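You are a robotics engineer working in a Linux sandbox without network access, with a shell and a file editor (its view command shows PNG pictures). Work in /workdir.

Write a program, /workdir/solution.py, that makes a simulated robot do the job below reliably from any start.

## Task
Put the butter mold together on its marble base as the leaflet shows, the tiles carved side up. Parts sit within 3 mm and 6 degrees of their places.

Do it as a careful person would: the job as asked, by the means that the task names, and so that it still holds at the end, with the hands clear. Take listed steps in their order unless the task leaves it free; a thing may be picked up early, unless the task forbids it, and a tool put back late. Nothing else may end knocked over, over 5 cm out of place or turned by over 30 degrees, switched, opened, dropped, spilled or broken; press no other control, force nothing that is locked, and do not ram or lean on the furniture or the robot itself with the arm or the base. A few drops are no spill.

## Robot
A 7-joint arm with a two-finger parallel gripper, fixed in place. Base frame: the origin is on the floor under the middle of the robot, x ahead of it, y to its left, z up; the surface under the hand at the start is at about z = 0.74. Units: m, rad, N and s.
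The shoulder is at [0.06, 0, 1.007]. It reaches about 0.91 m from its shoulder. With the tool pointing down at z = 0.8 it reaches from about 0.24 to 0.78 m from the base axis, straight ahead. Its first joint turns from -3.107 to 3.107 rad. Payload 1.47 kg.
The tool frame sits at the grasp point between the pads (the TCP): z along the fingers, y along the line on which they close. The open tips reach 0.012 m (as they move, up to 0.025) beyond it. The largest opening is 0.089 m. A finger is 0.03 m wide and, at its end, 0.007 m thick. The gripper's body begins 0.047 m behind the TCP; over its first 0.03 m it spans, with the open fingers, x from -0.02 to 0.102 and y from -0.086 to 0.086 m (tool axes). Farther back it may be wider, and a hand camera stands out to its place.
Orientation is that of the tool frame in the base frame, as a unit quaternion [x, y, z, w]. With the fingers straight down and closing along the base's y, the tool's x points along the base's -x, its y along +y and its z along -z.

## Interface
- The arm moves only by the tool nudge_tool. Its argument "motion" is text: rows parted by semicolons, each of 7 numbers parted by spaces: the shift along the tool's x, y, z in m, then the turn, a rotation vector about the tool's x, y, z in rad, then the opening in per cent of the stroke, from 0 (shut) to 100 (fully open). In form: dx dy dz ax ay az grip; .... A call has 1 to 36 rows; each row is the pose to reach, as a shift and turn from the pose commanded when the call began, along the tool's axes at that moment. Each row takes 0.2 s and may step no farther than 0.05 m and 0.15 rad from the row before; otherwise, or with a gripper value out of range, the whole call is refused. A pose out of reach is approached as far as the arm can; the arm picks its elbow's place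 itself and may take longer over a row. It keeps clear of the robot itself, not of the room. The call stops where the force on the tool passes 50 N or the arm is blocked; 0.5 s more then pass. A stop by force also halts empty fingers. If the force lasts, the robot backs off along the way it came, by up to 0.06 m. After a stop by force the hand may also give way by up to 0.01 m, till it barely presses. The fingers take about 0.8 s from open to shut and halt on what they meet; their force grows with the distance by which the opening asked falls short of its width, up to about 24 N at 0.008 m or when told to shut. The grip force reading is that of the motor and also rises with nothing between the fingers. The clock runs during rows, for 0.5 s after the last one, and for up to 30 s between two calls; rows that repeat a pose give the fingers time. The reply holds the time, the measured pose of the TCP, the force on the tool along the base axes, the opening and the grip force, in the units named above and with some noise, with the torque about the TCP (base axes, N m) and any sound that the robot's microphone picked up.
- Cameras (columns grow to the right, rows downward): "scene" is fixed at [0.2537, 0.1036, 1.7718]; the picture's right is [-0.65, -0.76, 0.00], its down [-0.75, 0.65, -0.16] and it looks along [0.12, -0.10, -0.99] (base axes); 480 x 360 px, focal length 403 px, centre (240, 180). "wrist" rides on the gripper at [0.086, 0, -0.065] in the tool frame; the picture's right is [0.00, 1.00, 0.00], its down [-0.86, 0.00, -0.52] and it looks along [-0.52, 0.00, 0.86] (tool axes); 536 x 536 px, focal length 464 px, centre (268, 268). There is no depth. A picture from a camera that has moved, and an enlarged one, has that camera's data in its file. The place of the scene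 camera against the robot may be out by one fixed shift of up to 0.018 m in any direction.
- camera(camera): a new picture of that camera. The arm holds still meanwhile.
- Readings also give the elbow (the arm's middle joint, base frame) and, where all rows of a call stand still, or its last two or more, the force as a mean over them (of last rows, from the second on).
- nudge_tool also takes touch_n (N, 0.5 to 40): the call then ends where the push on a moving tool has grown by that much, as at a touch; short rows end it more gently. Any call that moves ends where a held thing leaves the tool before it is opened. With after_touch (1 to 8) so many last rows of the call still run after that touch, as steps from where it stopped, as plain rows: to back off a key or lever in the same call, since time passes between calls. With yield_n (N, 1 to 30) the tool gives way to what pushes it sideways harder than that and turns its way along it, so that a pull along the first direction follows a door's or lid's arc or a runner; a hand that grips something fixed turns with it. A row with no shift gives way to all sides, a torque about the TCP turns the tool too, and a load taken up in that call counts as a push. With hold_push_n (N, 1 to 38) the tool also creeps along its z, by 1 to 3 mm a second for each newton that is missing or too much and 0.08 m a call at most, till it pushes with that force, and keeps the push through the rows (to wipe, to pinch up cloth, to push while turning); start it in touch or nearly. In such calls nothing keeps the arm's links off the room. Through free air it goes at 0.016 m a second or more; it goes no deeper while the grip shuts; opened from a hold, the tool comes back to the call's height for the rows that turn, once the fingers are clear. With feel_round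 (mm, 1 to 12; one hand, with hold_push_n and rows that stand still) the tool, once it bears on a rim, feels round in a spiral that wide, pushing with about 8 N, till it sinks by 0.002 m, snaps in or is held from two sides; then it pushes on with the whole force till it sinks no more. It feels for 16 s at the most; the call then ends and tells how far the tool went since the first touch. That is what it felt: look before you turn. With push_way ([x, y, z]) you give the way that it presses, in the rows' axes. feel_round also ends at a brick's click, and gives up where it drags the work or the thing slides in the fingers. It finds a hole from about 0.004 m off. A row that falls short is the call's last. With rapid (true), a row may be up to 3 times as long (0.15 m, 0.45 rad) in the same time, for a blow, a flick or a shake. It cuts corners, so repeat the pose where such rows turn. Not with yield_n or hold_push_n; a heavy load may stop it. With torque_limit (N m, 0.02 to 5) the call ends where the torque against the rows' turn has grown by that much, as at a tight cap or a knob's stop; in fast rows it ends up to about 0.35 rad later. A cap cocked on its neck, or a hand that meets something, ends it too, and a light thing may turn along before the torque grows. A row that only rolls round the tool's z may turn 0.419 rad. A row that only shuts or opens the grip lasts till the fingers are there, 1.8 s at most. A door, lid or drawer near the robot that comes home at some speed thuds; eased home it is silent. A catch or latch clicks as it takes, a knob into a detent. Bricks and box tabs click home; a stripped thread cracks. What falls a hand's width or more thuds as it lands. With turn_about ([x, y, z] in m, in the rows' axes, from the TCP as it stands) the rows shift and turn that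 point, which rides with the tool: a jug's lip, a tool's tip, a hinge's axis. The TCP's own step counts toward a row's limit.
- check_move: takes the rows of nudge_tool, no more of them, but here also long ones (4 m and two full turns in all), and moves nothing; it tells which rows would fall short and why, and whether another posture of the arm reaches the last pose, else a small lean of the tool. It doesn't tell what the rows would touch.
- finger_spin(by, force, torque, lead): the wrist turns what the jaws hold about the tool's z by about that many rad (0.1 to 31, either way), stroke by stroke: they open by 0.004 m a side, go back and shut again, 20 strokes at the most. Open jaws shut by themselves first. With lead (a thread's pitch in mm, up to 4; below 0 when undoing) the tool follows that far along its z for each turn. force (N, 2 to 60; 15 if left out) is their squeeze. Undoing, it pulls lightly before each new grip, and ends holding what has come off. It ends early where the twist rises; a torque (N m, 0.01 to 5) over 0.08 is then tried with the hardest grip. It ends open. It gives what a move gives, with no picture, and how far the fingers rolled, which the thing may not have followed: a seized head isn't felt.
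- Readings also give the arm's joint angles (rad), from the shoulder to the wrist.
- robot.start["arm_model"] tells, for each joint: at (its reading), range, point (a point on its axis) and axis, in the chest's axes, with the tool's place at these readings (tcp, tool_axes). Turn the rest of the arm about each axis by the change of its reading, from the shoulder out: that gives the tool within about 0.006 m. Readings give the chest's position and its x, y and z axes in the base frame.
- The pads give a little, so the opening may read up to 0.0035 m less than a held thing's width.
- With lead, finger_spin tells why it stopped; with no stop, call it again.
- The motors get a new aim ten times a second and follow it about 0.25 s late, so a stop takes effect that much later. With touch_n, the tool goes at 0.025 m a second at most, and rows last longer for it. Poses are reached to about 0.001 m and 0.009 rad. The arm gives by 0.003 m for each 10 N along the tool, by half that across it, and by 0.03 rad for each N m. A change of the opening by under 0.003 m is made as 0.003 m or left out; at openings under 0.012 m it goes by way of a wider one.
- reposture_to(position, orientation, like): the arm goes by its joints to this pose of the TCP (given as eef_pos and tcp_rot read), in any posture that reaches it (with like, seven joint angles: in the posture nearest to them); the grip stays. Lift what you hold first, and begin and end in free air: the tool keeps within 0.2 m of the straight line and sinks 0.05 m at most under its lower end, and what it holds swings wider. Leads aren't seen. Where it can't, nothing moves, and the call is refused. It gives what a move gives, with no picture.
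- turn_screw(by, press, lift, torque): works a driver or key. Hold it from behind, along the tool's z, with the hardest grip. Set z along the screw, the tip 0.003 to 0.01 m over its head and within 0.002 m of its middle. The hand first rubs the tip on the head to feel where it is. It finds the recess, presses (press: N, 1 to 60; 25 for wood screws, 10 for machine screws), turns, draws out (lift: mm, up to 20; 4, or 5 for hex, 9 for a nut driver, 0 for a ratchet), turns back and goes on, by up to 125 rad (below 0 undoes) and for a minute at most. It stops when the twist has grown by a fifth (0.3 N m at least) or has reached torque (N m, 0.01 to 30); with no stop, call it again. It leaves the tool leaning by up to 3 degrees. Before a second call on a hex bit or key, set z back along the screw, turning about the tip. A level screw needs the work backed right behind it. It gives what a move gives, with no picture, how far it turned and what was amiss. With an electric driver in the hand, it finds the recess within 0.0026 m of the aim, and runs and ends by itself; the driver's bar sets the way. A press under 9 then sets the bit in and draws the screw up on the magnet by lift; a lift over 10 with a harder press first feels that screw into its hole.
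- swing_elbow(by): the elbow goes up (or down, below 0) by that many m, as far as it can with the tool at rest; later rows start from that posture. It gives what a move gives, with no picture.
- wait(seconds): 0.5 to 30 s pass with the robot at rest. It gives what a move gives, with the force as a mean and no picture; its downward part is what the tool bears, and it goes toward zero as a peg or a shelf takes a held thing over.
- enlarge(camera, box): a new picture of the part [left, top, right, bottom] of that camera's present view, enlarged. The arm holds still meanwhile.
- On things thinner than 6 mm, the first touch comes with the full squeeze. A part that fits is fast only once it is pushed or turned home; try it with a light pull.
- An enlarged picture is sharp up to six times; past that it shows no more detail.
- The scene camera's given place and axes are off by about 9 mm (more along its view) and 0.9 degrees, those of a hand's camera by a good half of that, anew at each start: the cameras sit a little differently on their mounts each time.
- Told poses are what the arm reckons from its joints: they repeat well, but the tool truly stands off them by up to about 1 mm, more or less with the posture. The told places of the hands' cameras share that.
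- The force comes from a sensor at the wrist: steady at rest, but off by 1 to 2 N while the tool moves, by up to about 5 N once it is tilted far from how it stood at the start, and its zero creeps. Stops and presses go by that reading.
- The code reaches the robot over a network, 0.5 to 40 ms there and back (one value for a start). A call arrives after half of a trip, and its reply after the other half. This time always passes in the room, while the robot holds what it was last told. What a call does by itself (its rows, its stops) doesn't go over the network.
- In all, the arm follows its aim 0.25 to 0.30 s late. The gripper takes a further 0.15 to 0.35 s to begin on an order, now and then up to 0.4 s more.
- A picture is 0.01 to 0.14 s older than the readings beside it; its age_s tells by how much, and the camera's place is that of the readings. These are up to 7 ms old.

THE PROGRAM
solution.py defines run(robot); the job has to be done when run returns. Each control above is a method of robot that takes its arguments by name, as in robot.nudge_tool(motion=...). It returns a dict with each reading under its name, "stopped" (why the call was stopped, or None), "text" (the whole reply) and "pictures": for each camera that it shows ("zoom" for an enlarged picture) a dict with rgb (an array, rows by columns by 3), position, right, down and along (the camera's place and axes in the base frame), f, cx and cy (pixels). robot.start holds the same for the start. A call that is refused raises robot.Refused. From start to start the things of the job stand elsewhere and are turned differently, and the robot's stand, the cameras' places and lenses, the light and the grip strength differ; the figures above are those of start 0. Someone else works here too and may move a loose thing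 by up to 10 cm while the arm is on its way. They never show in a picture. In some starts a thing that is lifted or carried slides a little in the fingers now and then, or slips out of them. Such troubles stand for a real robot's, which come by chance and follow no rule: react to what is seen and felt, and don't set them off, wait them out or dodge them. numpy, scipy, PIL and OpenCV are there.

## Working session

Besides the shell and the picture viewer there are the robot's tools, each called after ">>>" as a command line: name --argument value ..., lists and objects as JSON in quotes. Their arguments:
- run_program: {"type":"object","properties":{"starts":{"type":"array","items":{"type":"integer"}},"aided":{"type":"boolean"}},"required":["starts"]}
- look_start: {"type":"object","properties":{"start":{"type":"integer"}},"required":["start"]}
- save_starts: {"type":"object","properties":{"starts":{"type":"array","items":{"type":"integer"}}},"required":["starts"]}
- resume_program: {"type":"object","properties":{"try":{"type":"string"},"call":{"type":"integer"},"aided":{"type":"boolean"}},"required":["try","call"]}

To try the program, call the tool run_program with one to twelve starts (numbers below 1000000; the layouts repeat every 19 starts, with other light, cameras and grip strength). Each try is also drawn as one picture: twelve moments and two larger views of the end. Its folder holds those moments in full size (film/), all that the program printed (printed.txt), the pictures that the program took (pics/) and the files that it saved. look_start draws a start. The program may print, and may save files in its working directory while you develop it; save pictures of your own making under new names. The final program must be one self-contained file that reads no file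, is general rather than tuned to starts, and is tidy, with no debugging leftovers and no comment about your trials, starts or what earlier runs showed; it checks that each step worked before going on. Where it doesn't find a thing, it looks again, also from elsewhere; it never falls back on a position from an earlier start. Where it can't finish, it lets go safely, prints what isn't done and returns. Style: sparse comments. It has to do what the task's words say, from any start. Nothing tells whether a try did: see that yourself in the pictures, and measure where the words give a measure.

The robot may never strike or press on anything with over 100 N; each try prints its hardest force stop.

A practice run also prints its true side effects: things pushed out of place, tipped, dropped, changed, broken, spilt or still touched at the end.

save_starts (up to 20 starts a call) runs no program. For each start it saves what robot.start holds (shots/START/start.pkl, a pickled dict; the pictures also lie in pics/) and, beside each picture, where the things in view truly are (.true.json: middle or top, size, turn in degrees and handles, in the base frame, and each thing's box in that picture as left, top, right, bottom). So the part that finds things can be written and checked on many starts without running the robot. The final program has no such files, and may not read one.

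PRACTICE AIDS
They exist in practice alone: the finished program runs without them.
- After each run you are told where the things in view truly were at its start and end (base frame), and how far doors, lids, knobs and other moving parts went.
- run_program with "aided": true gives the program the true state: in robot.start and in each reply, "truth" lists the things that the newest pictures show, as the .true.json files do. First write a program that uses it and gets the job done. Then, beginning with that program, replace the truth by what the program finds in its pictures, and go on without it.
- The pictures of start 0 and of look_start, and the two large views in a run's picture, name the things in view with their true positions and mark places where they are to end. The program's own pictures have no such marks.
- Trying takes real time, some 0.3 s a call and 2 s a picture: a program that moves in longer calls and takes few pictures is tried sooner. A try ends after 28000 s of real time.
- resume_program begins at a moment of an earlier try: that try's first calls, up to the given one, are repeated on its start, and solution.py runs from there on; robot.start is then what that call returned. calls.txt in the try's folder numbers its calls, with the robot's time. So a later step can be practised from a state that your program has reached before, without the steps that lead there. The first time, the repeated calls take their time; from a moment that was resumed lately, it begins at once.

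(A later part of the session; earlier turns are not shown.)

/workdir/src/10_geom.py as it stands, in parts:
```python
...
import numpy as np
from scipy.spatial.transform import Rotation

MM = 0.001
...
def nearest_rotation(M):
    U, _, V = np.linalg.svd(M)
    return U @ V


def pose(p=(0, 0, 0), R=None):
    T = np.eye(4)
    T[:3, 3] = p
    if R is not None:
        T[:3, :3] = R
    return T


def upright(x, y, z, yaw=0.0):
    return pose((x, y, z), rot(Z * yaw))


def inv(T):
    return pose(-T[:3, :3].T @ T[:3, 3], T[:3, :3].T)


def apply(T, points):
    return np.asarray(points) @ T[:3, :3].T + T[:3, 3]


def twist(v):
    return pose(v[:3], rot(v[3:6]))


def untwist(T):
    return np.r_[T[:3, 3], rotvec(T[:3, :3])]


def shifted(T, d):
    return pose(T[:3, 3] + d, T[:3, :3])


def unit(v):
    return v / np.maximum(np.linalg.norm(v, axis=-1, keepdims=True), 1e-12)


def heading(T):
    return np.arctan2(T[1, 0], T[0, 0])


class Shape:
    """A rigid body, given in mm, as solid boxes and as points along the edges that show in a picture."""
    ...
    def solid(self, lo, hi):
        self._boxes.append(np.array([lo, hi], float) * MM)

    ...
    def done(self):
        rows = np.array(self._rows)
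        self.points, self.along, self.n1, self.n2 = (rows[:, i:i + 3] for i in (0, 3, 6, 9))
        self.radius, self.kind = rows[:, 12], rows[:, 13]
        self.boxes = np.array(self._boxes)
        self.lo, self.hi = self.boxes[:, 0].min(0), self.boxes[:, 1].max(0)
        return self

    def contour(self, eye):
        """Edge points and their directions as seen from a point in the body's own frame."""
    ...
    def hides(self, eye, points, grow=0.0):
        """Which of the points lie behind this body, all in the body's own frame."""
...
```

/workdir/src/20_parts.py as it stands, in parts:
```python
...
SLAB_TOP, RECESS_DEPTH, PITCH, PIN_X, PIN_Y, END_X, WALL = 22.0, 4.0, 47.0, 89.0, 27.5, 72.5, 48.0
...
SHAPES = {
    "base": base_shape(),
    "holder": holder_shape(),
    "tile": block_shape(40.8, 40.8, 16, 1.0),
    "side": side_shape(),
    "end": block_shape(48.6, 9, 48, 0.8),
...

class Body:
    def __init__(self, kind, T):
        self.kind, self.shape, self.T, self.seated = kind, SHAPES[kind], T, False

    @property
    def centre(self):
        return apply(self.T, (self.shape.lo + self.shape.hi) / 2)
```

View /workdir/v/s0.png

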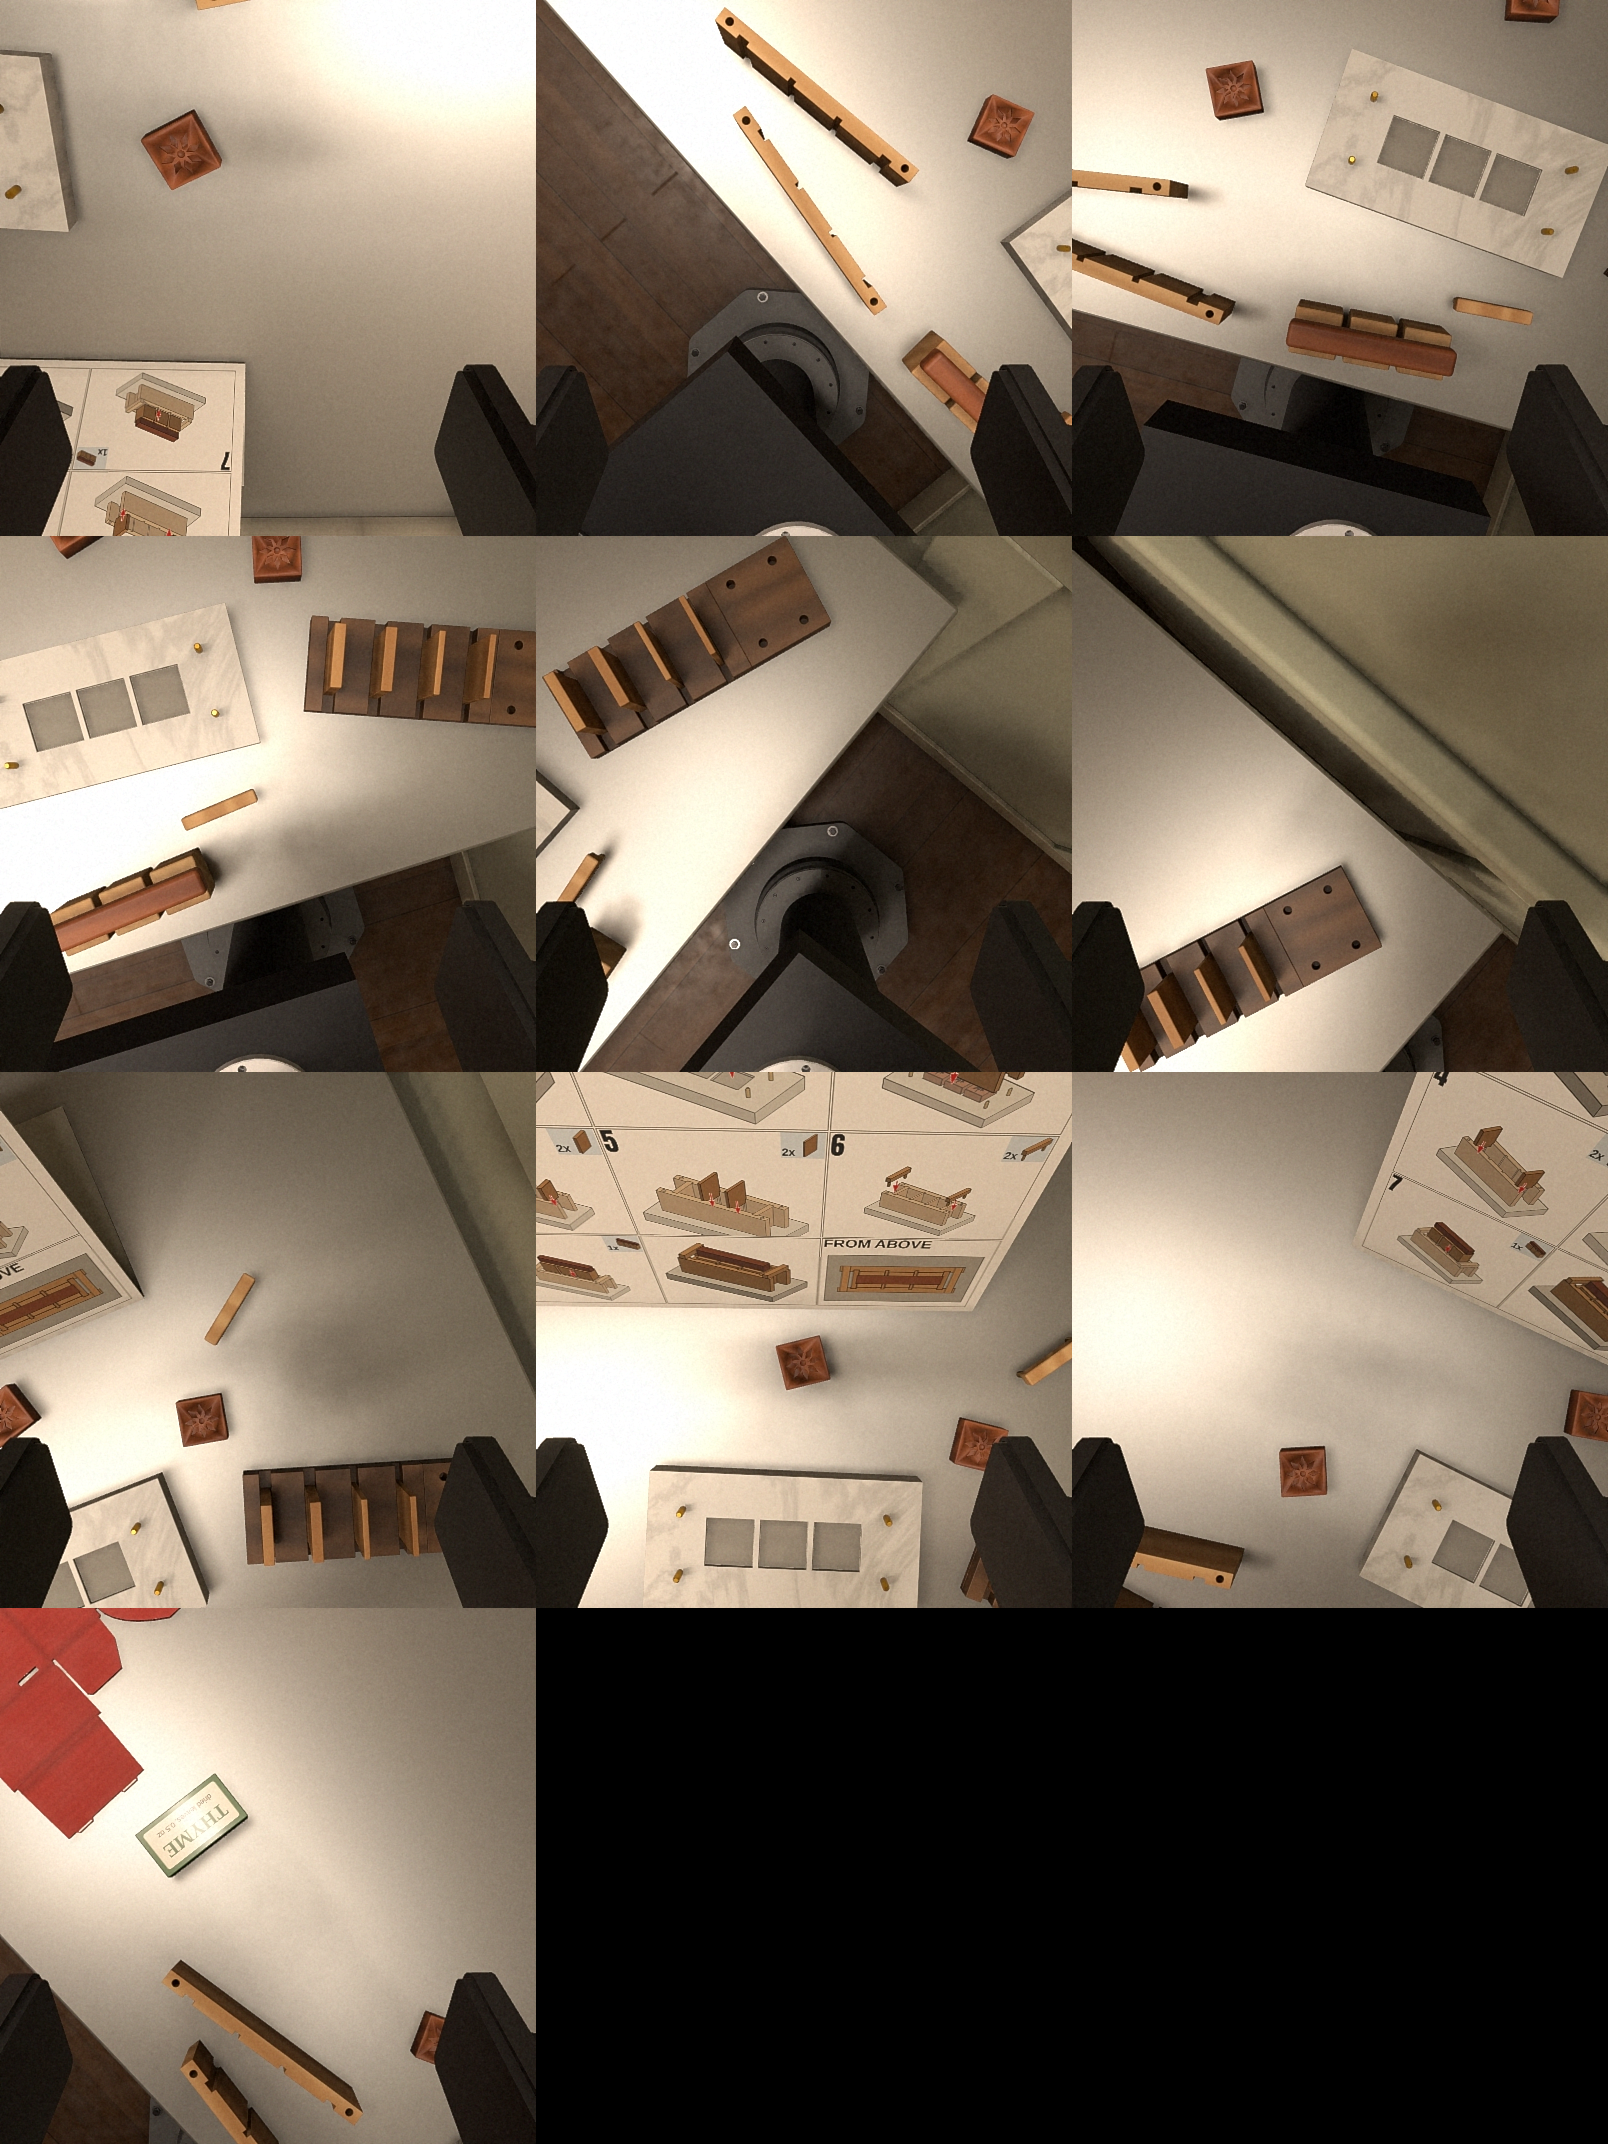

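```bash
cd /workdir; cat > dev_lay.py <<'E'
import json,pickle,numpy as np,cv2
ims=[]
for s in range(19):
    th=json.load(open(f'shots/{s}/pics/000_scene.true.json'))['things']
    st=pickle.load(open(f'shots/{s}/start.pkl','rb'))
    im=np.full((420,400,3),255,np.uint8)
    f=lambda p:(int(250-p[1]*300),int(350-p[0]*300))
    for r in(.3,.72): cv2.circle(im,f((.06,0)),int(r*300),(200,200,200))
    for t in th:
        a=np.radians(t['yaw']);c=np.array(t['centre'][:2]);R=np.array([[np.cos(a),-np.sin(a)],[np.sin(a),np.cos(a)]])
        P=np.array([[1,1],[1,-1],[-1,-1],[-1,1]])*np.array(t['size'][:2])/2@R.T+c
        n=t['name']
        col=(0,0,255) if 'leaf' in n else (255,0,0) if 'base' in n else (0,150,0) if any(k in n for k in('tile','side','board','divid','clamp','presser')) and 'mailer' not in n else (150,150,150)
        cv2.polylines(im,[np.array([f(p) for p in P])],True,col)
    cv2.circle(im,f(st['eef_pos']),4,(255,0,255),-1)
    sc=st['pictures']['scene'];p=np.array(sc['position']);d=np.array(sc['along']);q=p+d*(0.74-p[2])/d[2]
    cv2.circle(im,f(q),4,(0,200,255),-1)
    cv2.putText(im,str(s)+' z%.2f'%st['eef_pos'][2],(5,20),0,.6,(0,0,0))
    ims.append(im)
ims.append(ims[0]*0)
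cv2.imwrite('v/lay.png',np.vstack([np.hstack(ims[i:i+5]) for i in range(0,20,5)]))
E
python3 dev_lay.py; python3 - <<'E'
import json
for s in (0,1):
  for t in json.load(open(f'/workdir/shots/{s}/pics/000_scene.true.json'))['things'][13:]: print(t)
E
```

```text
{'name': 'thyme box', 'centre': [0.449, 0.505, 0.749], 'size': [0.09, 0.048, 0.018], 'yaw': 175.0, 'tilt': 0, 'foot_top_z': [0.74, 0.758], 'box': [43, 266, 81, 309]}
{'name': 'leaflet', 'centre': [0.776, 0.037, 0.873], 'size': [0.42, 0.193, 0.265], 'yaw': -92.0, 'tilt': 0, 'foot_top_z': [0.74, 1.005], 'box': [0, 0, 211, 144]}
{'name': 'red mailer right inner wall', 'centre': [0.405, 0.604, 0.741], 'handles': [[0.405, 0.582, 0.741]], 'moves': 'turns', 'axis': [-1.0, 0.0, 0.0], 'pivot': [0.405, 0.634, 0.741], 'now': 0.0, 'shut_open': [90.0, 0.0], 'box': [20, 306, 64, 354]}
{'name': 'slotted holder', 'centre': [0.566, 0.28, 0.748], 'size': [0.24, 0.08, 0.016], 'yaw': -41.0, 'tilt': 0, 'foot_top_z': [0.74, 0.756], 'box': [296, 169, 400, 208]}Traceback (most recent call last):
  File "/workdir/dev_lay.py", line 10, in <module>
    a=np.radians(t['yaw']);c=np.array(t['centre'][:2]);R=np.array([[np.cos(a),-np.sin(a)],[np.sin(a),np.cos(a)]])
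                 ~^^^^^^^
KeyError: 'yaw'
```

View /workdir/v/lay.png

```text
The path /workdir/v/lay.png does not exist. Please provide a valid path.
```

```bash
cd /workdir; sed -i "s/    for t in th:/    for t in [t for t in th if 'yaw' in t]:/" dev_lay.py; python3 dev_lay.py
```

```text
(no output)
```

View /workdir/v/lay.png

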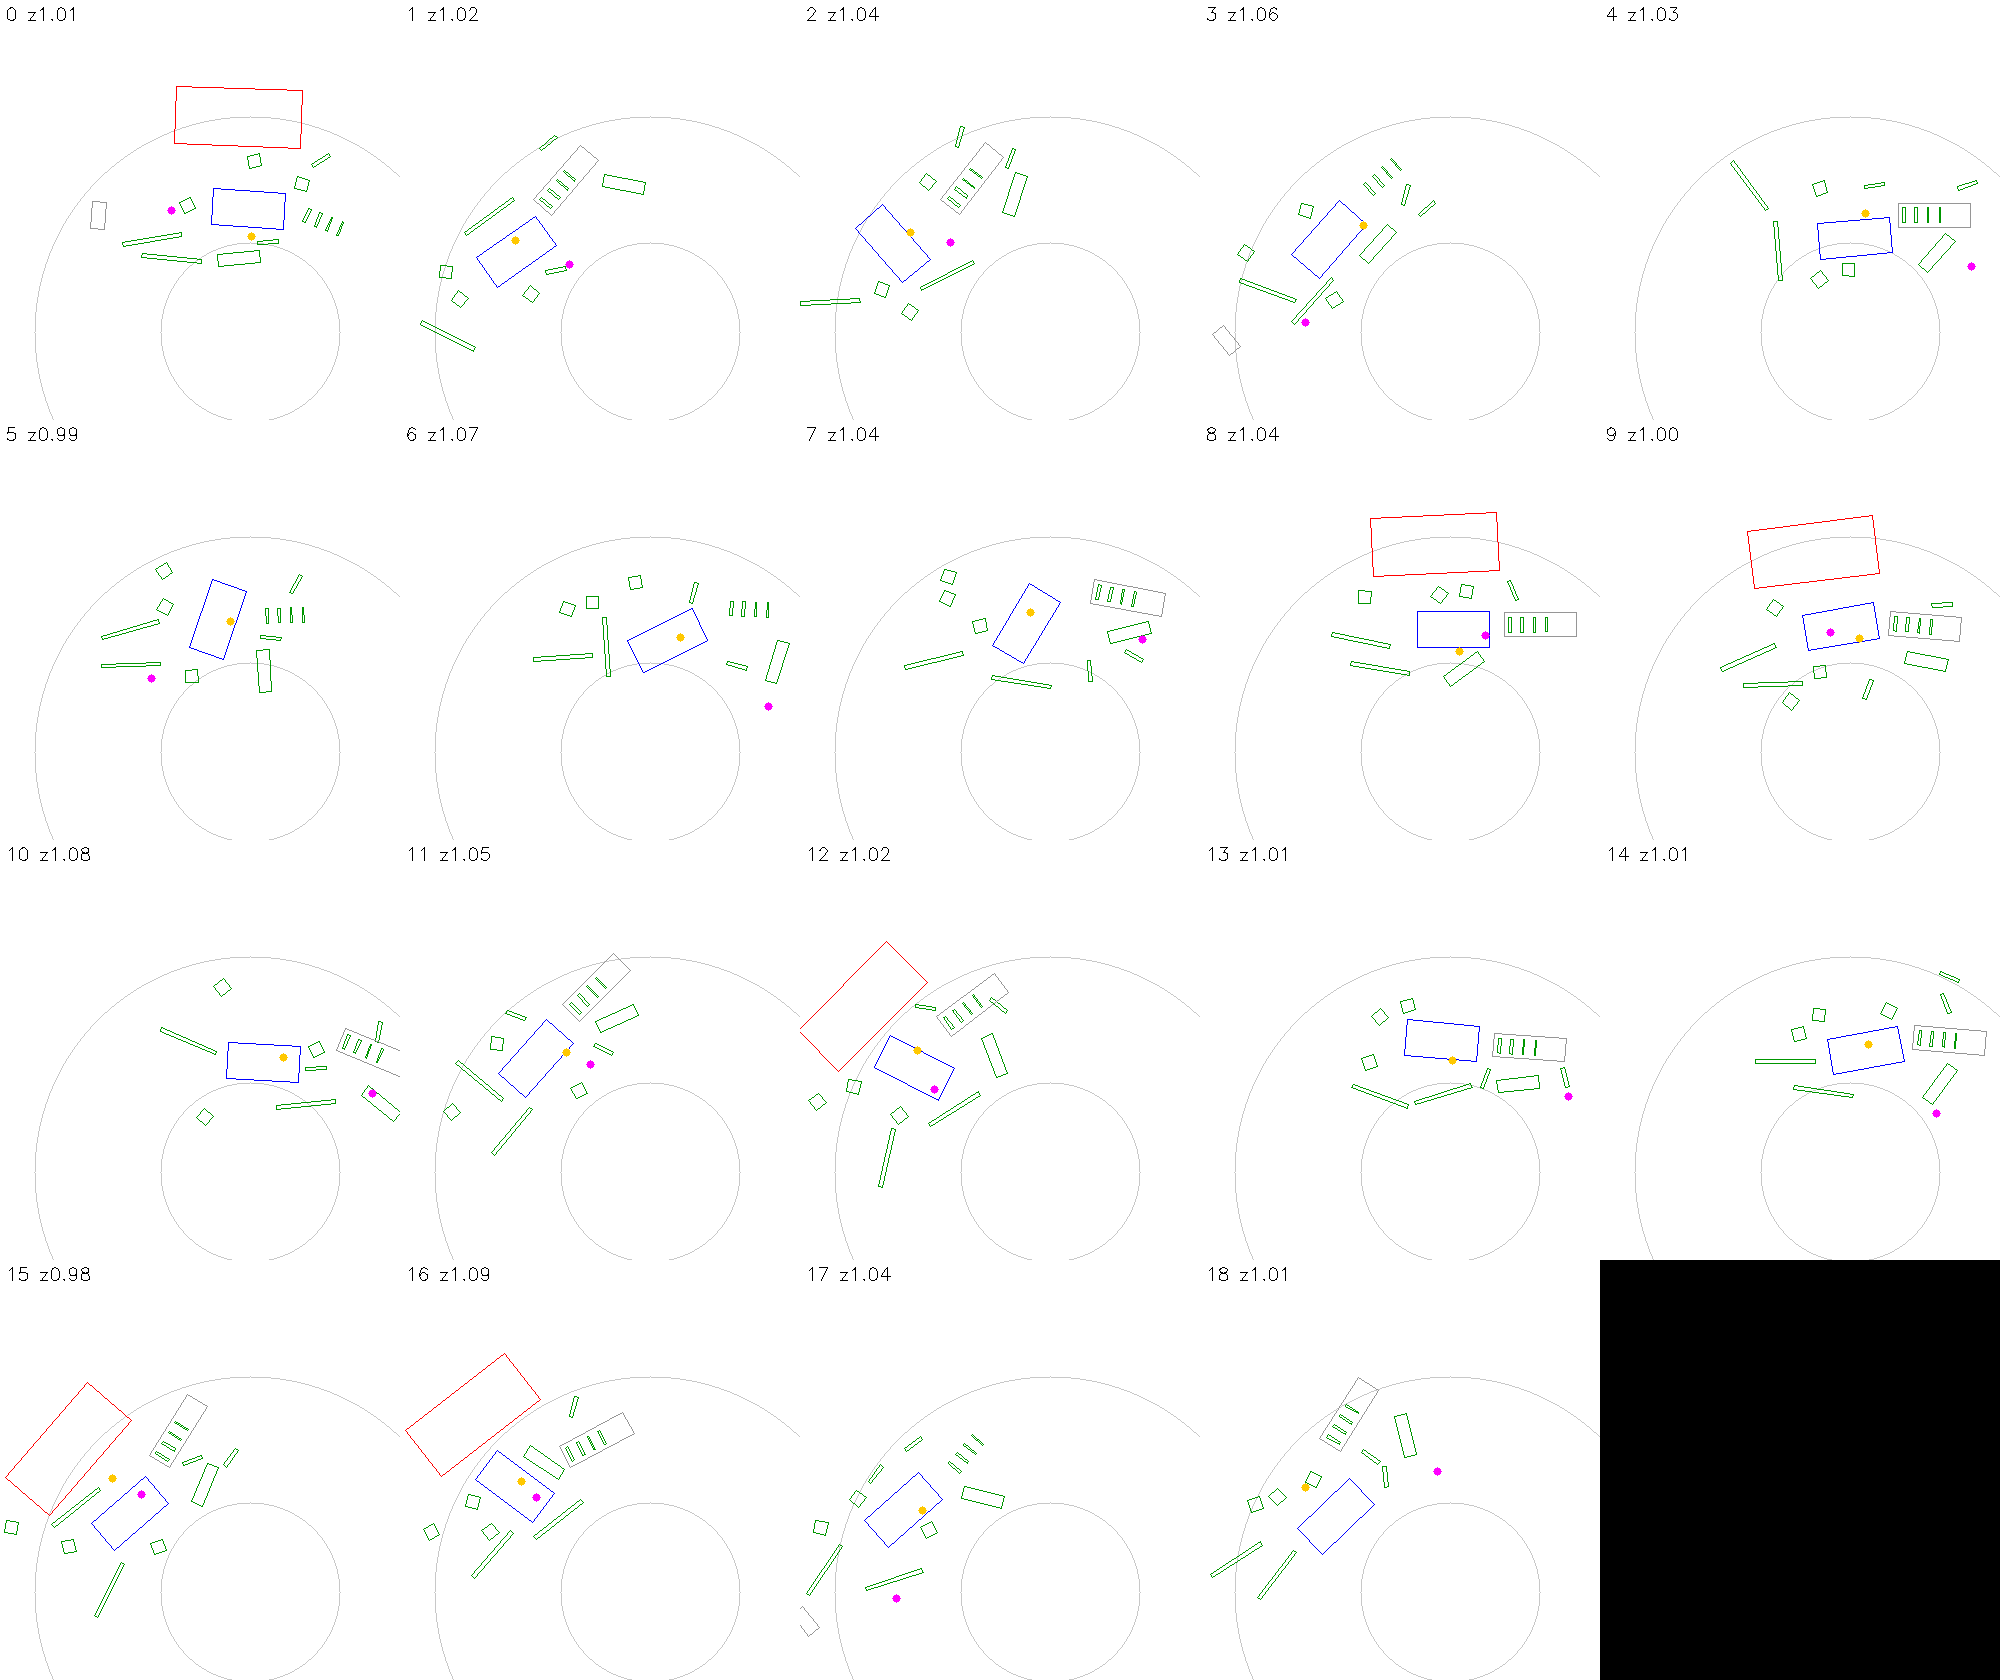

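```bash
cd /workdir; python3 - <<'E'
import pickle,numpy as np
exec(open('src/10_geom.py').read())
np.set_printoptions(precision=4,suppress=True,linewidth=200)
for s in range(0,19,3):
    st=pickle.load(open(f'shots/{s}/start.pkl','rb'));c=st['pictures']['wrist']
    T=pose(st['eef_pos'],Rotation.from_quat(st['tcp_rot']).as_matrix())
    C=pose(c['position'],nearest_rotation(np.stack([c['right'],c['down'],c['along']],1)))
    print(s,untwist(inv(T)@C),c['f'],c['cx'],c['rgb'].shape)
print(st.keys()); print(st['arm_model']['range'])
l=pickle.load(open('runs/008_start4/log.pkl','rb'))
print([(t,r['grip_width']) for t,p,r in l])
l=pickle.load(open('runs/010_start0/log.pkl','rb')); print([t for t,p,r in l], l[0][2].keys())
E
ls runs/010_start0; cat runs/010_start0/calls.txt | head -5
```

```text
0 [ 0.0869 -0.0001 -0.065  -0.4256 -0.4261  1.5308] 464.1 268.0 (536, 536, 3)
3 [ 0.0856 -0.     -0.065  -0.4265 -0.4259  1.5282] 464.1 268.0 (536, 536, 3)
6 [ 0.0859 -0.0005 -0.065  -0.4261 -0.426   1.5277] 464.1 268.0 (536, 536, 3)
9 [ 0.0857  0.0004 -0.065  -0.4283 -0.4272  1.5284] 464.1 268.0 (536, 536, 3)
12 [ 0.0863  0.0008 -0.0649 -0.4275 -0.428   1.5295] 464.1 268.0 (536, 536, 3)
15 [ 0.0863  0.0006 -0.065  -0.4271 -0.4267  1.5285] 464.1 268.0 (536, 536, 3)
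18 [ 0.0861 -0.0009 -0.0651 -0.4256 -0.4265  1.5285] 464.1 268.0 (536, 536, 3)
dict_keys(['stopped', 'text', 'time', 'eef_pos', 'tcp_rot', 'force', 'torque', 'grip_width', 'finger_force', 'joint angles', 'elbow', 'chest position', 'chest axes', 'pictures', 'arm_model'])
[[-3.05433, 3.05433], [-2.02458, 2.05949], [-3.05433, 3.05433], [-0.05236, 3.15905], [-3.05433, 3.05433], [-1.65806, 3.10669], [-3.05433, 3.05433]]
[('base', 0.0888), ('base', 0.0888), ('base', 0.0888), ('base', 0.0888), ('base', 0.0888), ('base', 0.0888), ('base', 0.0888), ('base', 0.0888), ('base', 0.0888), ('recess', 0.0888), ('recess', 0.0888), ('recess', 0.0888), ('recess', 0.0888), ('pins', 0.0888), ('pinsz', 0.0888), ('pins', 0.0888), ('pinsz', 0.0888), ('pins', 0.0888), ('pinsz', 0.0888), ('pins', 0.0888), ('pinsz', 0.0888), ('tile', 0.0888), ('tilez', 0.0888), ('tile', 0.0888), ('tilez', 0.0888), ('tile', 0.0888), ('tilez', 0.0888), ('tile', 0.0888), ('tilez', 0.0888), ('side', 0.0888), ('side', 0.0888), ('side', 0.0888), ('side', 0.0888), ('sideend', 0.0888), ('sideendz', 0.0888), ('sideend', 0.0888), ('sideendz', 0.0888), ('sideend', 0.0888), ('sideendz', 0.0888), ('sideend', 0.0888), ('sideendz', 0.0888), ('holder', 0.0888), ('holder', 0.0888), ('holder', 0.0888), ('holder', 0.0888), ('boards', 0.0888), ('boards', 0.0888), ('boards', 0.0888), ('boards', 0.0888), ('clamp', 0.0888), ('clampz', 0.0888), ('clamp', 0.0888), ('clampz', 0.0888), ('clamp', 0.0888), ('clampz', 0.0888), ('clamp', 0.0888), ('clampz', 0.0888), ('presser', 0.0888), ('presser', 0.0888), ('presser', 0.0888), ('presser', 0.0888), ('finger', 0.0888), ('finger', 0.0621), ('finger', 0.044), ('finger', 0.0269), ('finger', 0.0128), ('finger', 0.0061), ('finger', 0.0)]
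['survey', 'survey', 'survey', 'survey', 'survey', 'survey', 'survey', 'survey', 'survey'] dict_keys(['stopped', 'time', 'eef_pos', 'tcp_rot', 'force', 'torque', 'grip_width', 'finger_force', 'joint angles', 'elbow', "joints allow a turn about the tool's z of", 'chest position', 'chest axes'])
calls.txt
film
film.png
log.pkl
pics
printed.txt
solution.py
1 1.2 s nudge_tool
2 5.8 s nudge_tool
3 5.8 s camera
4 7.4 s nudge_tool
5 7.4 s camera
```

```bash
cd /workdir; python3 - <<'E'
import pickle,numpy as np
exec(open('src/10_geom.py').read())
np.set_printoptions(precision=2,suppress=True,linewidth=200)
def rel(r,c):
    T=pose(r['eef_pos'],Rotation.from_quat(r['tcp_rot']).as_matrix())
    C=pose(c['position'],nearest_rotation(np.stack([c['right'],c['down'],c['along']],1)))
    return untwist(inv(T)@C)*1000
for s in (0,1,2,4,7,9,10,12,15,17):
    st=pickle.load(open(f'shots/{s}/start.pkl','rb'))
    l=pickle.load(open(f'runs/010_start{s}/log.pkl','rb'))
    a=np.array([rel(r,p) for t,p,r in l[:4]])
    print(s,rel(st,st['pictures']['wrist']),a.mean(0),a.std(0))
E
```

```text
0 [  86.9    -0.13  -65.   -425.62 -426.07 1530.84] [  86.31    0.21  -64.85 -425.84 -425.68 1530.11] [0.22 0.05 0.18 0.58 1.74 0.66]
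1 [  86.8     0.07  -65.1  -423.63 -427.62 1528.9 ] [  86.33   -0.32  -64.88 -428.6  -425.64 1528.86] [0.29 0.16 0.28 0.5  2.02 0.8 ]
2 [  86.73   -0.83  -64.73 -427.46 -426.56 1528.61] [  85.9     0.1   -65.33 -425.26 -425.85 1528.98] [0.12 0.33 0.12 0.56 1.07 0.24]
4 [  86.6     0.7   -64.8  -425.58 -425.58 1528.16] [  86.28   -0.35  -65.08 -425.7  -426.9  1527.43] [0.3  0.44 0.1  0.88 0.72 0.72]
7 [  86.8    -0.23  -64.5  -427.58 -426.7  1528.21] [  85.93    0.25  -65.31 -424.01 -425.2  1527.06] [0.21 0.26 0.15 0.72 0.69 0.67]
9 [  85.73    0.4   -65.03 -428.32 -427.16 1528.37] [  86.8    -0.38  -64.77 -424.73 -425.32 1528.66] [0.18 0.29 0.14 0.94 1.   1.22]
10 [  85.9     0.17  -65.   -427.99 -425.05 1530.2 ] [  86.82    0.1   -64.87 -423.87 -426.83 1528.74] [0.23 0.46 0.18 1.26 0.73 0.3 ]
12 [  86.3     0.8   -64.9  -427.45 -427.98 1529.55] [  86.99   -0.33  -64.86 -424.69 -423.8  1529.12] [0.28 0.3  0.1  1.72 1.33 0.96]
15 [  86.3     0.6   -65.   -427.09 -426.66 1528.53] [  86.68   -0.24  -64.74 -425.55 -424.78 1529.26] [0.18 0.18 0.19 1.11 0.86 0.94]
17 [  86.4    -0.6   -65.   -424.79 -425.95 1529.36] [  86.17   -0.14  -65.14 -427.22 -426.41 1529.11] [0.23 0.41 0.15 0.94 1.06 1.02]
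```

```bash
cd /workdir; python3 - <<'E'
s=open('src/20_parts.py').read()
s=s.replace('''

class Body:
    def __init__(self, kind, T):
        self.kind, self.shape, self.T, self.seated = kind, SHAPES[kind], T, False
''','''

def tip_reach(opening):
    return np.interp(opening / MM, [0, 13, 30.7, 40.8, 48.8, 57.9, 70.7, 88.8],
                     [24.5, 25.5, 25.3, 24.4, 23.2, 21.7, 18.6, 12.5]) * MM


def hand_shape(opening):
    """The gripper in the tool frame; its first six boxes are the fingers."""
    s, half, tip = Shape(), opening / MM / 2, tip_reach(opening) / MM
    for x, thick, z0, z1 in ((15, 7.5, tip - 17, tip), (16, 14, tip - 38, tip - 17), (16, 24, tip - 58, tip - 38)):
        s.solid((-x, half, z0), (x, half + thick, z1))
        s.solid((-x, -half - thick, z0), (x, -half, z1))
    span = np.interp(half, [10, 27.5, 44.5], [60, 74, 86])
    s.solid((-12, -span, -90), (12, span, tip - 58))
    s.solid((-26, -50, -85), (26, 50, -47))
    s.solid((-54, -54, -170), (46, 54, -85))
    s.solid((70, -18, -110), (114, 18, -62))
    return s.done()


class Body:
    def __init__(self, kind, T, shape=None):
        self.kind, self.shape, self.T, self.seated = kind, shape or SHAPES[kind], T, False
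''')
open('src/20_parts.py','w').write(s)
s=open('src/10_geom.py').read()
s=s.replace("rows = np.array(self._rows)\n","rows = np.array(self._rows).reshape(-1, 14)\n")
open('src/10_geom.py','w').write(s)
E
cat > src/30_vision.py <<'E'


# ---------------------------------------------------------------- pictures and edge fitting

CORNERS = np.array([[i, j, k] for i in (0, 1) for j in (0, 1) for k in (0, 1)])


def box_corners(boxes):
    return boxes[:, CORNERS, np.arange(3)]


def sample(image, uv):
    uv = np.asarray(uv, np.float32)
    flat = uv.reshape(1, -1, 2)
    parts = [cv2.remap(image, flat[:, i:i + 30000], None, cv2.INTER_LINEAR, borderMode=cv2.BORDER_REPLICATE)[0]
             for i in range(0, flat.shape[1], 30000)]
    return np.concatenate(parts or [np.zeros(0)]).reshape(uv.shape[:-1] + image.shape[2:])


def edge_field(image):
    """Edge strength from 0 to 1, with twice the angle of the edge's normal as its phase."""
    gx, gy = (cv2.Sobel(image, cv2.CV_32F, i, 1 - i, scale=0.25) for i in (1, 0))
    field = (gx * gx - gy * gy).sum(2) + 2j * (gx * gy).sum(2)
    size = np.abs(field) + 1e-6
    return (field / size * np.tanh(np.sqrt(size) / (image.mean(2) + 20) / 0.15)).astype(np.complex64)


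class Lens:
    """What is learnt about the wrist camera: its place on the tool, its error, the table's colour."""

    def __init__(self):
        self.mount, self.error, self.white = np.eye(4), np.eye(4), np.zeros(2)
        self._mounts = []

    def note(self, mount):
        self._mounts.append(mount)
        mean = np.mean(self._mounts, 0)
        self.mount = pose(mean[:3, 3], nearest_rotation(mean[:3, :3]))

    def balance(self, views):
        chroma = np.concatenate([v.chroma[::6, ::6].reshape(-1, 2) for v in views])
        light = np.concatenate([v.image[::6, ::6].max(2).ravel() for v in views])
        usable = light < 250
        self.white = np.median(chroma[usable & (light > np.median(light[usable]))], 0)


class View:
    def __init__(self, picture, lens, opening):
        self.lens, self.f = lens, picture["f"]
        self.middle = np.array([picture["cx"], picture["cy"]]) - 0.5
        axes = np.stack([picture["right"], picture["down"], picture["along"]], 1)
        self.told = pose(picture["position"], nearest_rotation(axes))
        self.image = cv2.GaussianBlur(np.asarray(picture["rgb"], np.float32), (0, 0), 0.7)
        self.chroma = -np.diff(np.log(cv2.GaussianBlur(self.image, (0, 0), 0.7) + 3), axis=2)
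        self.size = np.array(self.image.shape[1::-1])
        self.hand_shape = hand_shape(opening)
        self.hand_shape.boxes = self.hand_shape.boxes[:6]
        self._bins = {}

    @property
    def T(self):
        return self.told @ self.lens.error

    @property
    def tool(self):
        return self.told @ inv(self.lens.mount)

    @property
    def fingers(self):
        return Body("hand", self.tool, self.hand_shape)

    @property
    def wood(self):
        a, b = np.moveaxis(self.chroma - self.lens.white, 2, 0)
        return np.clip((np.minimum(a + b, 3 * a) - 0.2) / 0.2, 0, 1).astype(np.float32)

    def project(self, points):
        P = apply(inv(self.T), points)
        return P[..., :2] / np.maximum(P[..., 2:], 1e-3) * self.f + self.middle

    def shows(self, points, blockers=(), border=4):
        uv, eye = self.project(points), self.T[:3, 3]
        seen = ((uv > border) & (uv < self.size - 1 - border)).all(1)
        for body, grow in [(b, 0.4 * MM) for b in blockers] + [(self.fingers, 1.5 * MM)]:
            back = inv(body.T)
            seen[seen] = ~body.shape.hides(apply(back, eye), apply(back, points[seen]), grow)
        return seen

    def mask(self, bodies):
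        """1 where neither the fingers nor these bodies cover the picture."""
        free = np.ones(self.image.shape[:2], np.uint8)
        for body in list(bodies) + [self.fingers]:
            for corners in apply(body.T, box_corners(body.shape.boxes + [[-2 * MM], [2 * MM]])):
                uv = np.clip(self.project(corners), -4000, 4000)
                cv2.fillConvexPoly(free, cv2.convexHull(uv.astype(np.int32)), 0)
        return free

    def bins(self, slack):
        """Edge strength in eight directions, widened by some pixels."""
        if slack not in self._bins:
            field = edge_field(self.image)
            size = np.abs(field) + 1e-6
            disc = cv2.getStructuringElement(cv2.MORPH_ELLIPSE, (2 * slack + 1,) * 2)
            layers = (size * np.maximum((field * np.exp(-0.25j * np.pi * k)).real / size, 0) ** 3 for k in range(8))
            self._bins[slack] = np.array([cv2.GaussianBlur(cv2.dilate(m.astype(np.float32), disc), (0, 0), 1.0)
                                          for m in layers])
        return self._bins[slack]

    def outline(self, bodies, blockers=()):
        """Visible edge points of the bodies, their pixels and the edges' normals in the picture."""
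        points, along = [], []
        for body in bodies:
            eye = apply(inv(body.T), self.T[:3, 3])
            P, D = body.shape.contour(eye)
            keep = ~body.shape.hides(eye, P, -0.15 * MM)
            P, D = apply(body.T, P[keep]), D[keep] @ body.T[:3, :3].T
            keep = self.shows(P, [b for b in list(bodies) + list(blockers) if b is not body])
            points.append(P[keep])
            along.append(D[keep])
        points, along = np.concatenate(points), np.concatenate(along)
        uv = self.project(points)
        tangent = unit(self.project(points + 1e-4 * along) - uv)
        return points, uv, np.c_[-tangent[:, 1], tangent[:, 0]]

    def match(self, uv, normal, spread):
        """Offsets in pixels to the likeliest edge along each normal, and whether there is one."""
        steps = np.arange(-np.ceil(2 * spread + 1), np.ceil(2 * spread + 1) + 0.1, 0.5)
        line = uv[:, None] + normal[:, None] * steps[None, :, None]
        across = np.c_[-normal[:, 1], normal[:, 0]][:, None]
        profile = sum(sample(self.image, line + s * across) for s in (-1.5, 0, 1.5)) / 3
        slope = np.linalg.norm(profile[:, 2:] - profile[:, :-2], axis=2) / (profile[:, 1:-1].mean(2) + 20)
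        left, mid, right, steps = slope[:, :-2], slope[:, 1:-1], slope[:, 2:], steps[2:-2]
        merit = ((mid >= right) & (mid > left) & (mid > 0.035)) * np.minimum(mid, 0.2) * np.exp(-(steps / spread) ** 2 / 2)
        best = np.arange(len(uv)), merit.argmax(1)
        a, b, c = left[best], mid[best], right[best]
        return steps[best[1]] + 0.25 * (a - c) / np.minimum(a - 2 * b + c, -1e-9), merit[best] > 0.003

    def jacobian(self, points, normal, frame):
        """How far the edge points move along their normals for a small twist in the frame."""
        P = apply(inv(self.T), points)
        g = np.c_[normal, -(normal * P[:, :2]).sum(1) / P[:, 2]] * self.f / P[:, 2:]
        g = g @ self.T[:3, :3].T @ frame[:3, :3]
        return np.c_[g, np.cross(apply(inv(frame), points), g)]


def moved(bodies, D):
    return [Body(b.kind, D @ b.T, b.shape) for b in bodies]


def search(bodies, views, frame, reach, blockers=(), slack=2):
    """The twist in the frame, on a grid within reach, that best lays the bodies' edges on the pictures'."""
    sets = []
    for view in views:
        points, _, normal = view.outline(bodies, blockers)
        if len(points) >= 10:
            pick = np.linspace(0, len(points) - 1, min(len(points), 160)).astype(int)
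            sets.append((view, points[pick], normal[pick]))
    if not sets:
        return np.eye(4)
    rate = np.max([np.percentile(np.abs(v.jacobian(P, n, frame)), 85, axis=0) for v, P, n in sets], 0)
    counts = np.ceil(np.array(reach) * rate / (slack + 1.5)).astype(int)
    while np.prod(2 * counts + 1.0) > 25000:
        counts[counts.argmax()] -= 1
    grid = np.stack(np.meshgrid(*[np.linspace(-r, r, 2 * c + 1) if c else [0.0] for r, c in zip(reach, counts)]), -1)
    grid = grid.reshape(-1, 6)
    turns = Rotation.from_rotvec(grid[:, 3:]).as_matrix().astype(np.float32)
    score = np.zeros(len(grid))
    for view, points, normal in sets:
        C = (inv(view.T) @ frame).astype(np.float32)
        P = apply(inv(frame), points).astype(np.float32) @ (C[:3, :3] @ turns).transpose(0, 2, 1)
        P += apply(C, grid[:, :3]).astype(np.float32)[:, None]
        uv = np.clip(P[..., :2] / P[..., 2:] * view.f + view.middle + 0.5, 0, view.size - 1).astype(int)
        k = np.round(np.arctan2(normal[:, 1], normal[:, 0]) * 8 / np.pi).astype(int) % 8
        score += view.bins(slack)[k, uv[..., 1], uv[..., 0]].sum(1)
    score *= 1 - 0.04 * np.linalg.norm(grid / np.maximum(reach, 1e-9), axis=1)
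    return frame @ twist(grid[score.argmax()]) @ inv(frame)


class Fit:
    """Moves the bodies as one until their edges lie on those in the pictures.

    sigma is the uncertainty of their pose as a twist in the frame; D is the move found, support the share of
    their visible edge points that then lie on an edge, count the number of those points.
    """

    def __init__(self, bodies, views, frame, sigma, blockers=(), reach=None, spreads=(3.0, 2.0, 1.4, 1.2)):
        D = np.eye(4) if reach is None else search(bodies, views, frame, reach, blockers)
        prior = np.diag(1 / np.square(sigma))
        for spread in spreads + (None,):
            H, b, hits = np.zeros((6, 6)), np.zeros(6), [np.zeros(0, bool)]
            for view in views:
                points, uv, normal = view.outline(moved(bodies, D), blockers)
                if len(points) < 10:
                    continue
                offset, found = view.match(uv, normal, spread or 1.0)
                hits.append(found & (np.abs(offset) < 0.9))
                J = view.jacobian(points, normal, frame)
                weight = found / (1 + (offset / (0.35 * (spread or 1.0))) ** 2) * min(1, 300 / len(points)) / 2
                H += J.T @ (J * weight[:, None])
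                b += J.T @ (weight * np.where(found, offset, 0))
            if spread:
                step = np.linalg.solve(H + prior, b - prior @ untwist(inv(frame) @ D @ frame))
                D = frame @ twist(step) @ inv(frame) @ D
        hits = np.concatenate(hits)
        self.D, self.information, self.count = D, H, len(hits)
        self.support = hits.mean() if len(hits) else 0.0
        self.twist = untwist(inv(frame) @ D @ frame)


def calibrate(lens, base, views):
    """Solves for the camera's error and the base's pose from pictures of the base."""
    for reach in ([0.012, 0.012, 0, 0, 0, 0.03], None):
        seen = []
        for view in views:
            frame = shifted(base.T, Z * SLAB_TOP * MM)
            fit = Fit([base], [view], frame, [0.02, 0.02, 0.01, 0.03, 0.03, 0.05], reach=reach)
            if fit.support > 0.45 and fit.count > 200:
                cover = np.linalg.inv(fit.information + np.eye(6)) + np.diag([0.3 * MM] * 3 + [0.0012] * 3) ** 2
                seen.append((view, inv(view.T) @ fit.D @ frame, np.linalg.cholesky(np.linalg.inv(cover)).T))
        if len(seen) < 4:
            return False

        def misfit(x):
            rows = [W @ untwist(inv(frame @ twist(x[6:])) @ v.told @ twist(x[:6]) @ T) for v, T, W in seen]
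            level = (frame @ twist(x[6:]))[2, :2] / 0.002
            return np.r_[np.concatenate(rows), x[:3] / 0.006, x[3:6] / 0.012, level]

        x = least_squares(misfit, np.r_[untwist(lens.error), np.zeros(6)], loss="soft_l1", x_scale=MM).x
        lens.error, top = twist(x[:6]), frame @ twist(x[6:])
        base.T = upright(*top[:3, 3] - Z * SLAB_TOP * MM, heading(top))
    return True
E
sed -i 's/^from scipy.spatial.transform import Rotation/from scipy.optimize import least_squares\nfrom scipy.spatial.transform import Rotation/' src/10_geom.py
cat > dev.py <<'E'
import sys,pickle,json,time,glob
for f in sorted(glob.glob('/workdir/src/[1-9]*.py')): exec(compile(open(f).read(),f,'exec'))
from PIL import Image
np.set_printoptions(precision=2,suppress=True,linewidth=200)
NAMES={'marble mold base':'base','carved tile':'tile','grooved side':'side','end board':'end','thin divider':'divider','pinned clamp':'clamp','triple presser':'presser','slotted holder':'holder'}
def truth_bodies(things):
    out=[]
    for t in things:
        k=NAMES.get(t['name'])
        if k: out.append(Body(k,upright(*t['centre'][:2],t['foot_top_z'][0],np.radians(t['yaw']+(90 if k in('end','divider','clamp') else 0)))))
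    return out
def truth(s): return truth_bodies(json.load(open(f'/workdir/shots/{s%19}/pics/000_scene.true.json'))['things'])
def load(path,lens=None):
    lens=lens or Lens(); vs=[]
    for t,p,r in pickle.load(open(path,'rb')):
        v=View(p,lens,r['grip_width']); v.rgb=p['rgb']; v.tag=t
        lens.note(inv(pose(r['eef_pos'],Rotation.from_quat(r['tcp_rot']).as_matrix()))@v.told); vs.append(v)
    lens.balance(vs)
    return lens,vs
def draw(v,groups,blockers=(),s=1,hand=False,gain=1.2):
    im=cv2.resize(np.clip(getattr(v,'rgb',v.image)*gain,0,255).astype(np.uint8),None,fx=s,fy=s,interpolation=cv2.INTER_CUBIC)
    for g in groups:
        g=g if isinstance(g,list) else [g]
        P,uv,n=v.outline(g,[b for b in blockers if b not in g])
        if len(P)==0: continue
        off,ok=v.match(uv,n,1.0); ok&=abs(off)<.9
        for p,o in zip(uv,ok): cv2.circle(im,tuple(int(x) for x in (((p+.5)*s-.5)*16).round()),10 if s<2 else 14,(0,255,255) if o else (255,0,255),-1,cv2.LINE_AA,4)
    if hand:
        cs,_=cv2.findContours(cv2.resize(1-v.mask([]),None,fx=s,fy=s),cv2.RETR_LIST,cv2.CHAIN_APPROX_NONE); cv2.drawContours(im,cs,-1,(0,255,0))
    return im
def sheet(ims,cols,out):
    H=max(i.shape[0] for i in ims);W=max(i.shape[1] for i in ims)
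    ims=[np.pad(i,((0,H-i.shape[0]),(0,W-i.shape[1]),(0,0))) for i in ims]
    while len(ims)%cols: ims.append(np.zeros_like(ims[0]))
    Image.fromarray(np.vstack([np.hstack(ims[i:i+cols]) for i in range(0,len(ims),cols)])).save('/workdir/v/'+out)
E
python3 - <<'E'
exec(open('/workdir/dev.py').read())
lens,vs=load('/workdir/runs/008_start4/log.pkl')
B=truth(4); base=B[0]; print(untwist(base.T)*1000)
t=time.time(); print(calibrate(lens,base,vs[:9]),untwist(lens.error)*1000,untwist(base.T)*1000,time.time()-t)
for v in vs[:13]:
    f=Fit([base],[v],base.T,[.01,.01,.01,.02,.02,.05]); print(f.twist*1000,round(f.support,2),f.count)
sheet([draw(v,[],hand=True,gain=3)[200:] for v in vs[-7:-1]]+[draw(v,[base],hand=True) for v in vs[0:9:3]],3,'a.png')
E
```

```text
[  373.     -17.     740.       0.       0.   -1483.53]
True [ 1.41 -3.63 -1.96 -0.63 -2.09 -2.77] [  372.95   -16.06   739.77     0.       0.   -1485.08] 1.1794965267181396
[ 0.13  0.03  0.02  3.76  0.27 -0.35] 0.99 524
[ 0.1  -0.17 -0.13  0.47 -0.77 -0.72] 0.99 524
[ 0.11  0.01 -0.01 -1.76  0.22  0.3 ] 0.98 524
[ 0.06 -0.06  0.06 -1.72 -2.51  0.47] 0.97 524
[ 0.29 -0.16  0.17 -0.62 -3.77  0.7 ] 0.91 524
[-0.01  0.2  -0.2   2.73 -1.44  0.47] 0.98 524
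[-0.13  0.05 -0.43 -3.81 -0.57  0.47] 0.95 524
[-0.3   0.02  0.04 -1.98  1.13 -0.55] 0.94 524
[-0.03  0.11  0.27 -1.33 -0.7  -0.23] 0.95 519
[ 0.14  0.44 -0.12  2.35 -0.09 -0.73] 0.99 440
[ 0.26 -0.01 -0.21 -2.36  0.03  1.13] 0.96 450
[-0.28 -0.22 -0.28 -2.8  -1.4  -0.33] 0.96 446
[-0.28  0.08 -0.02  0.03 -2.66 -1.08] 0.97 443
```

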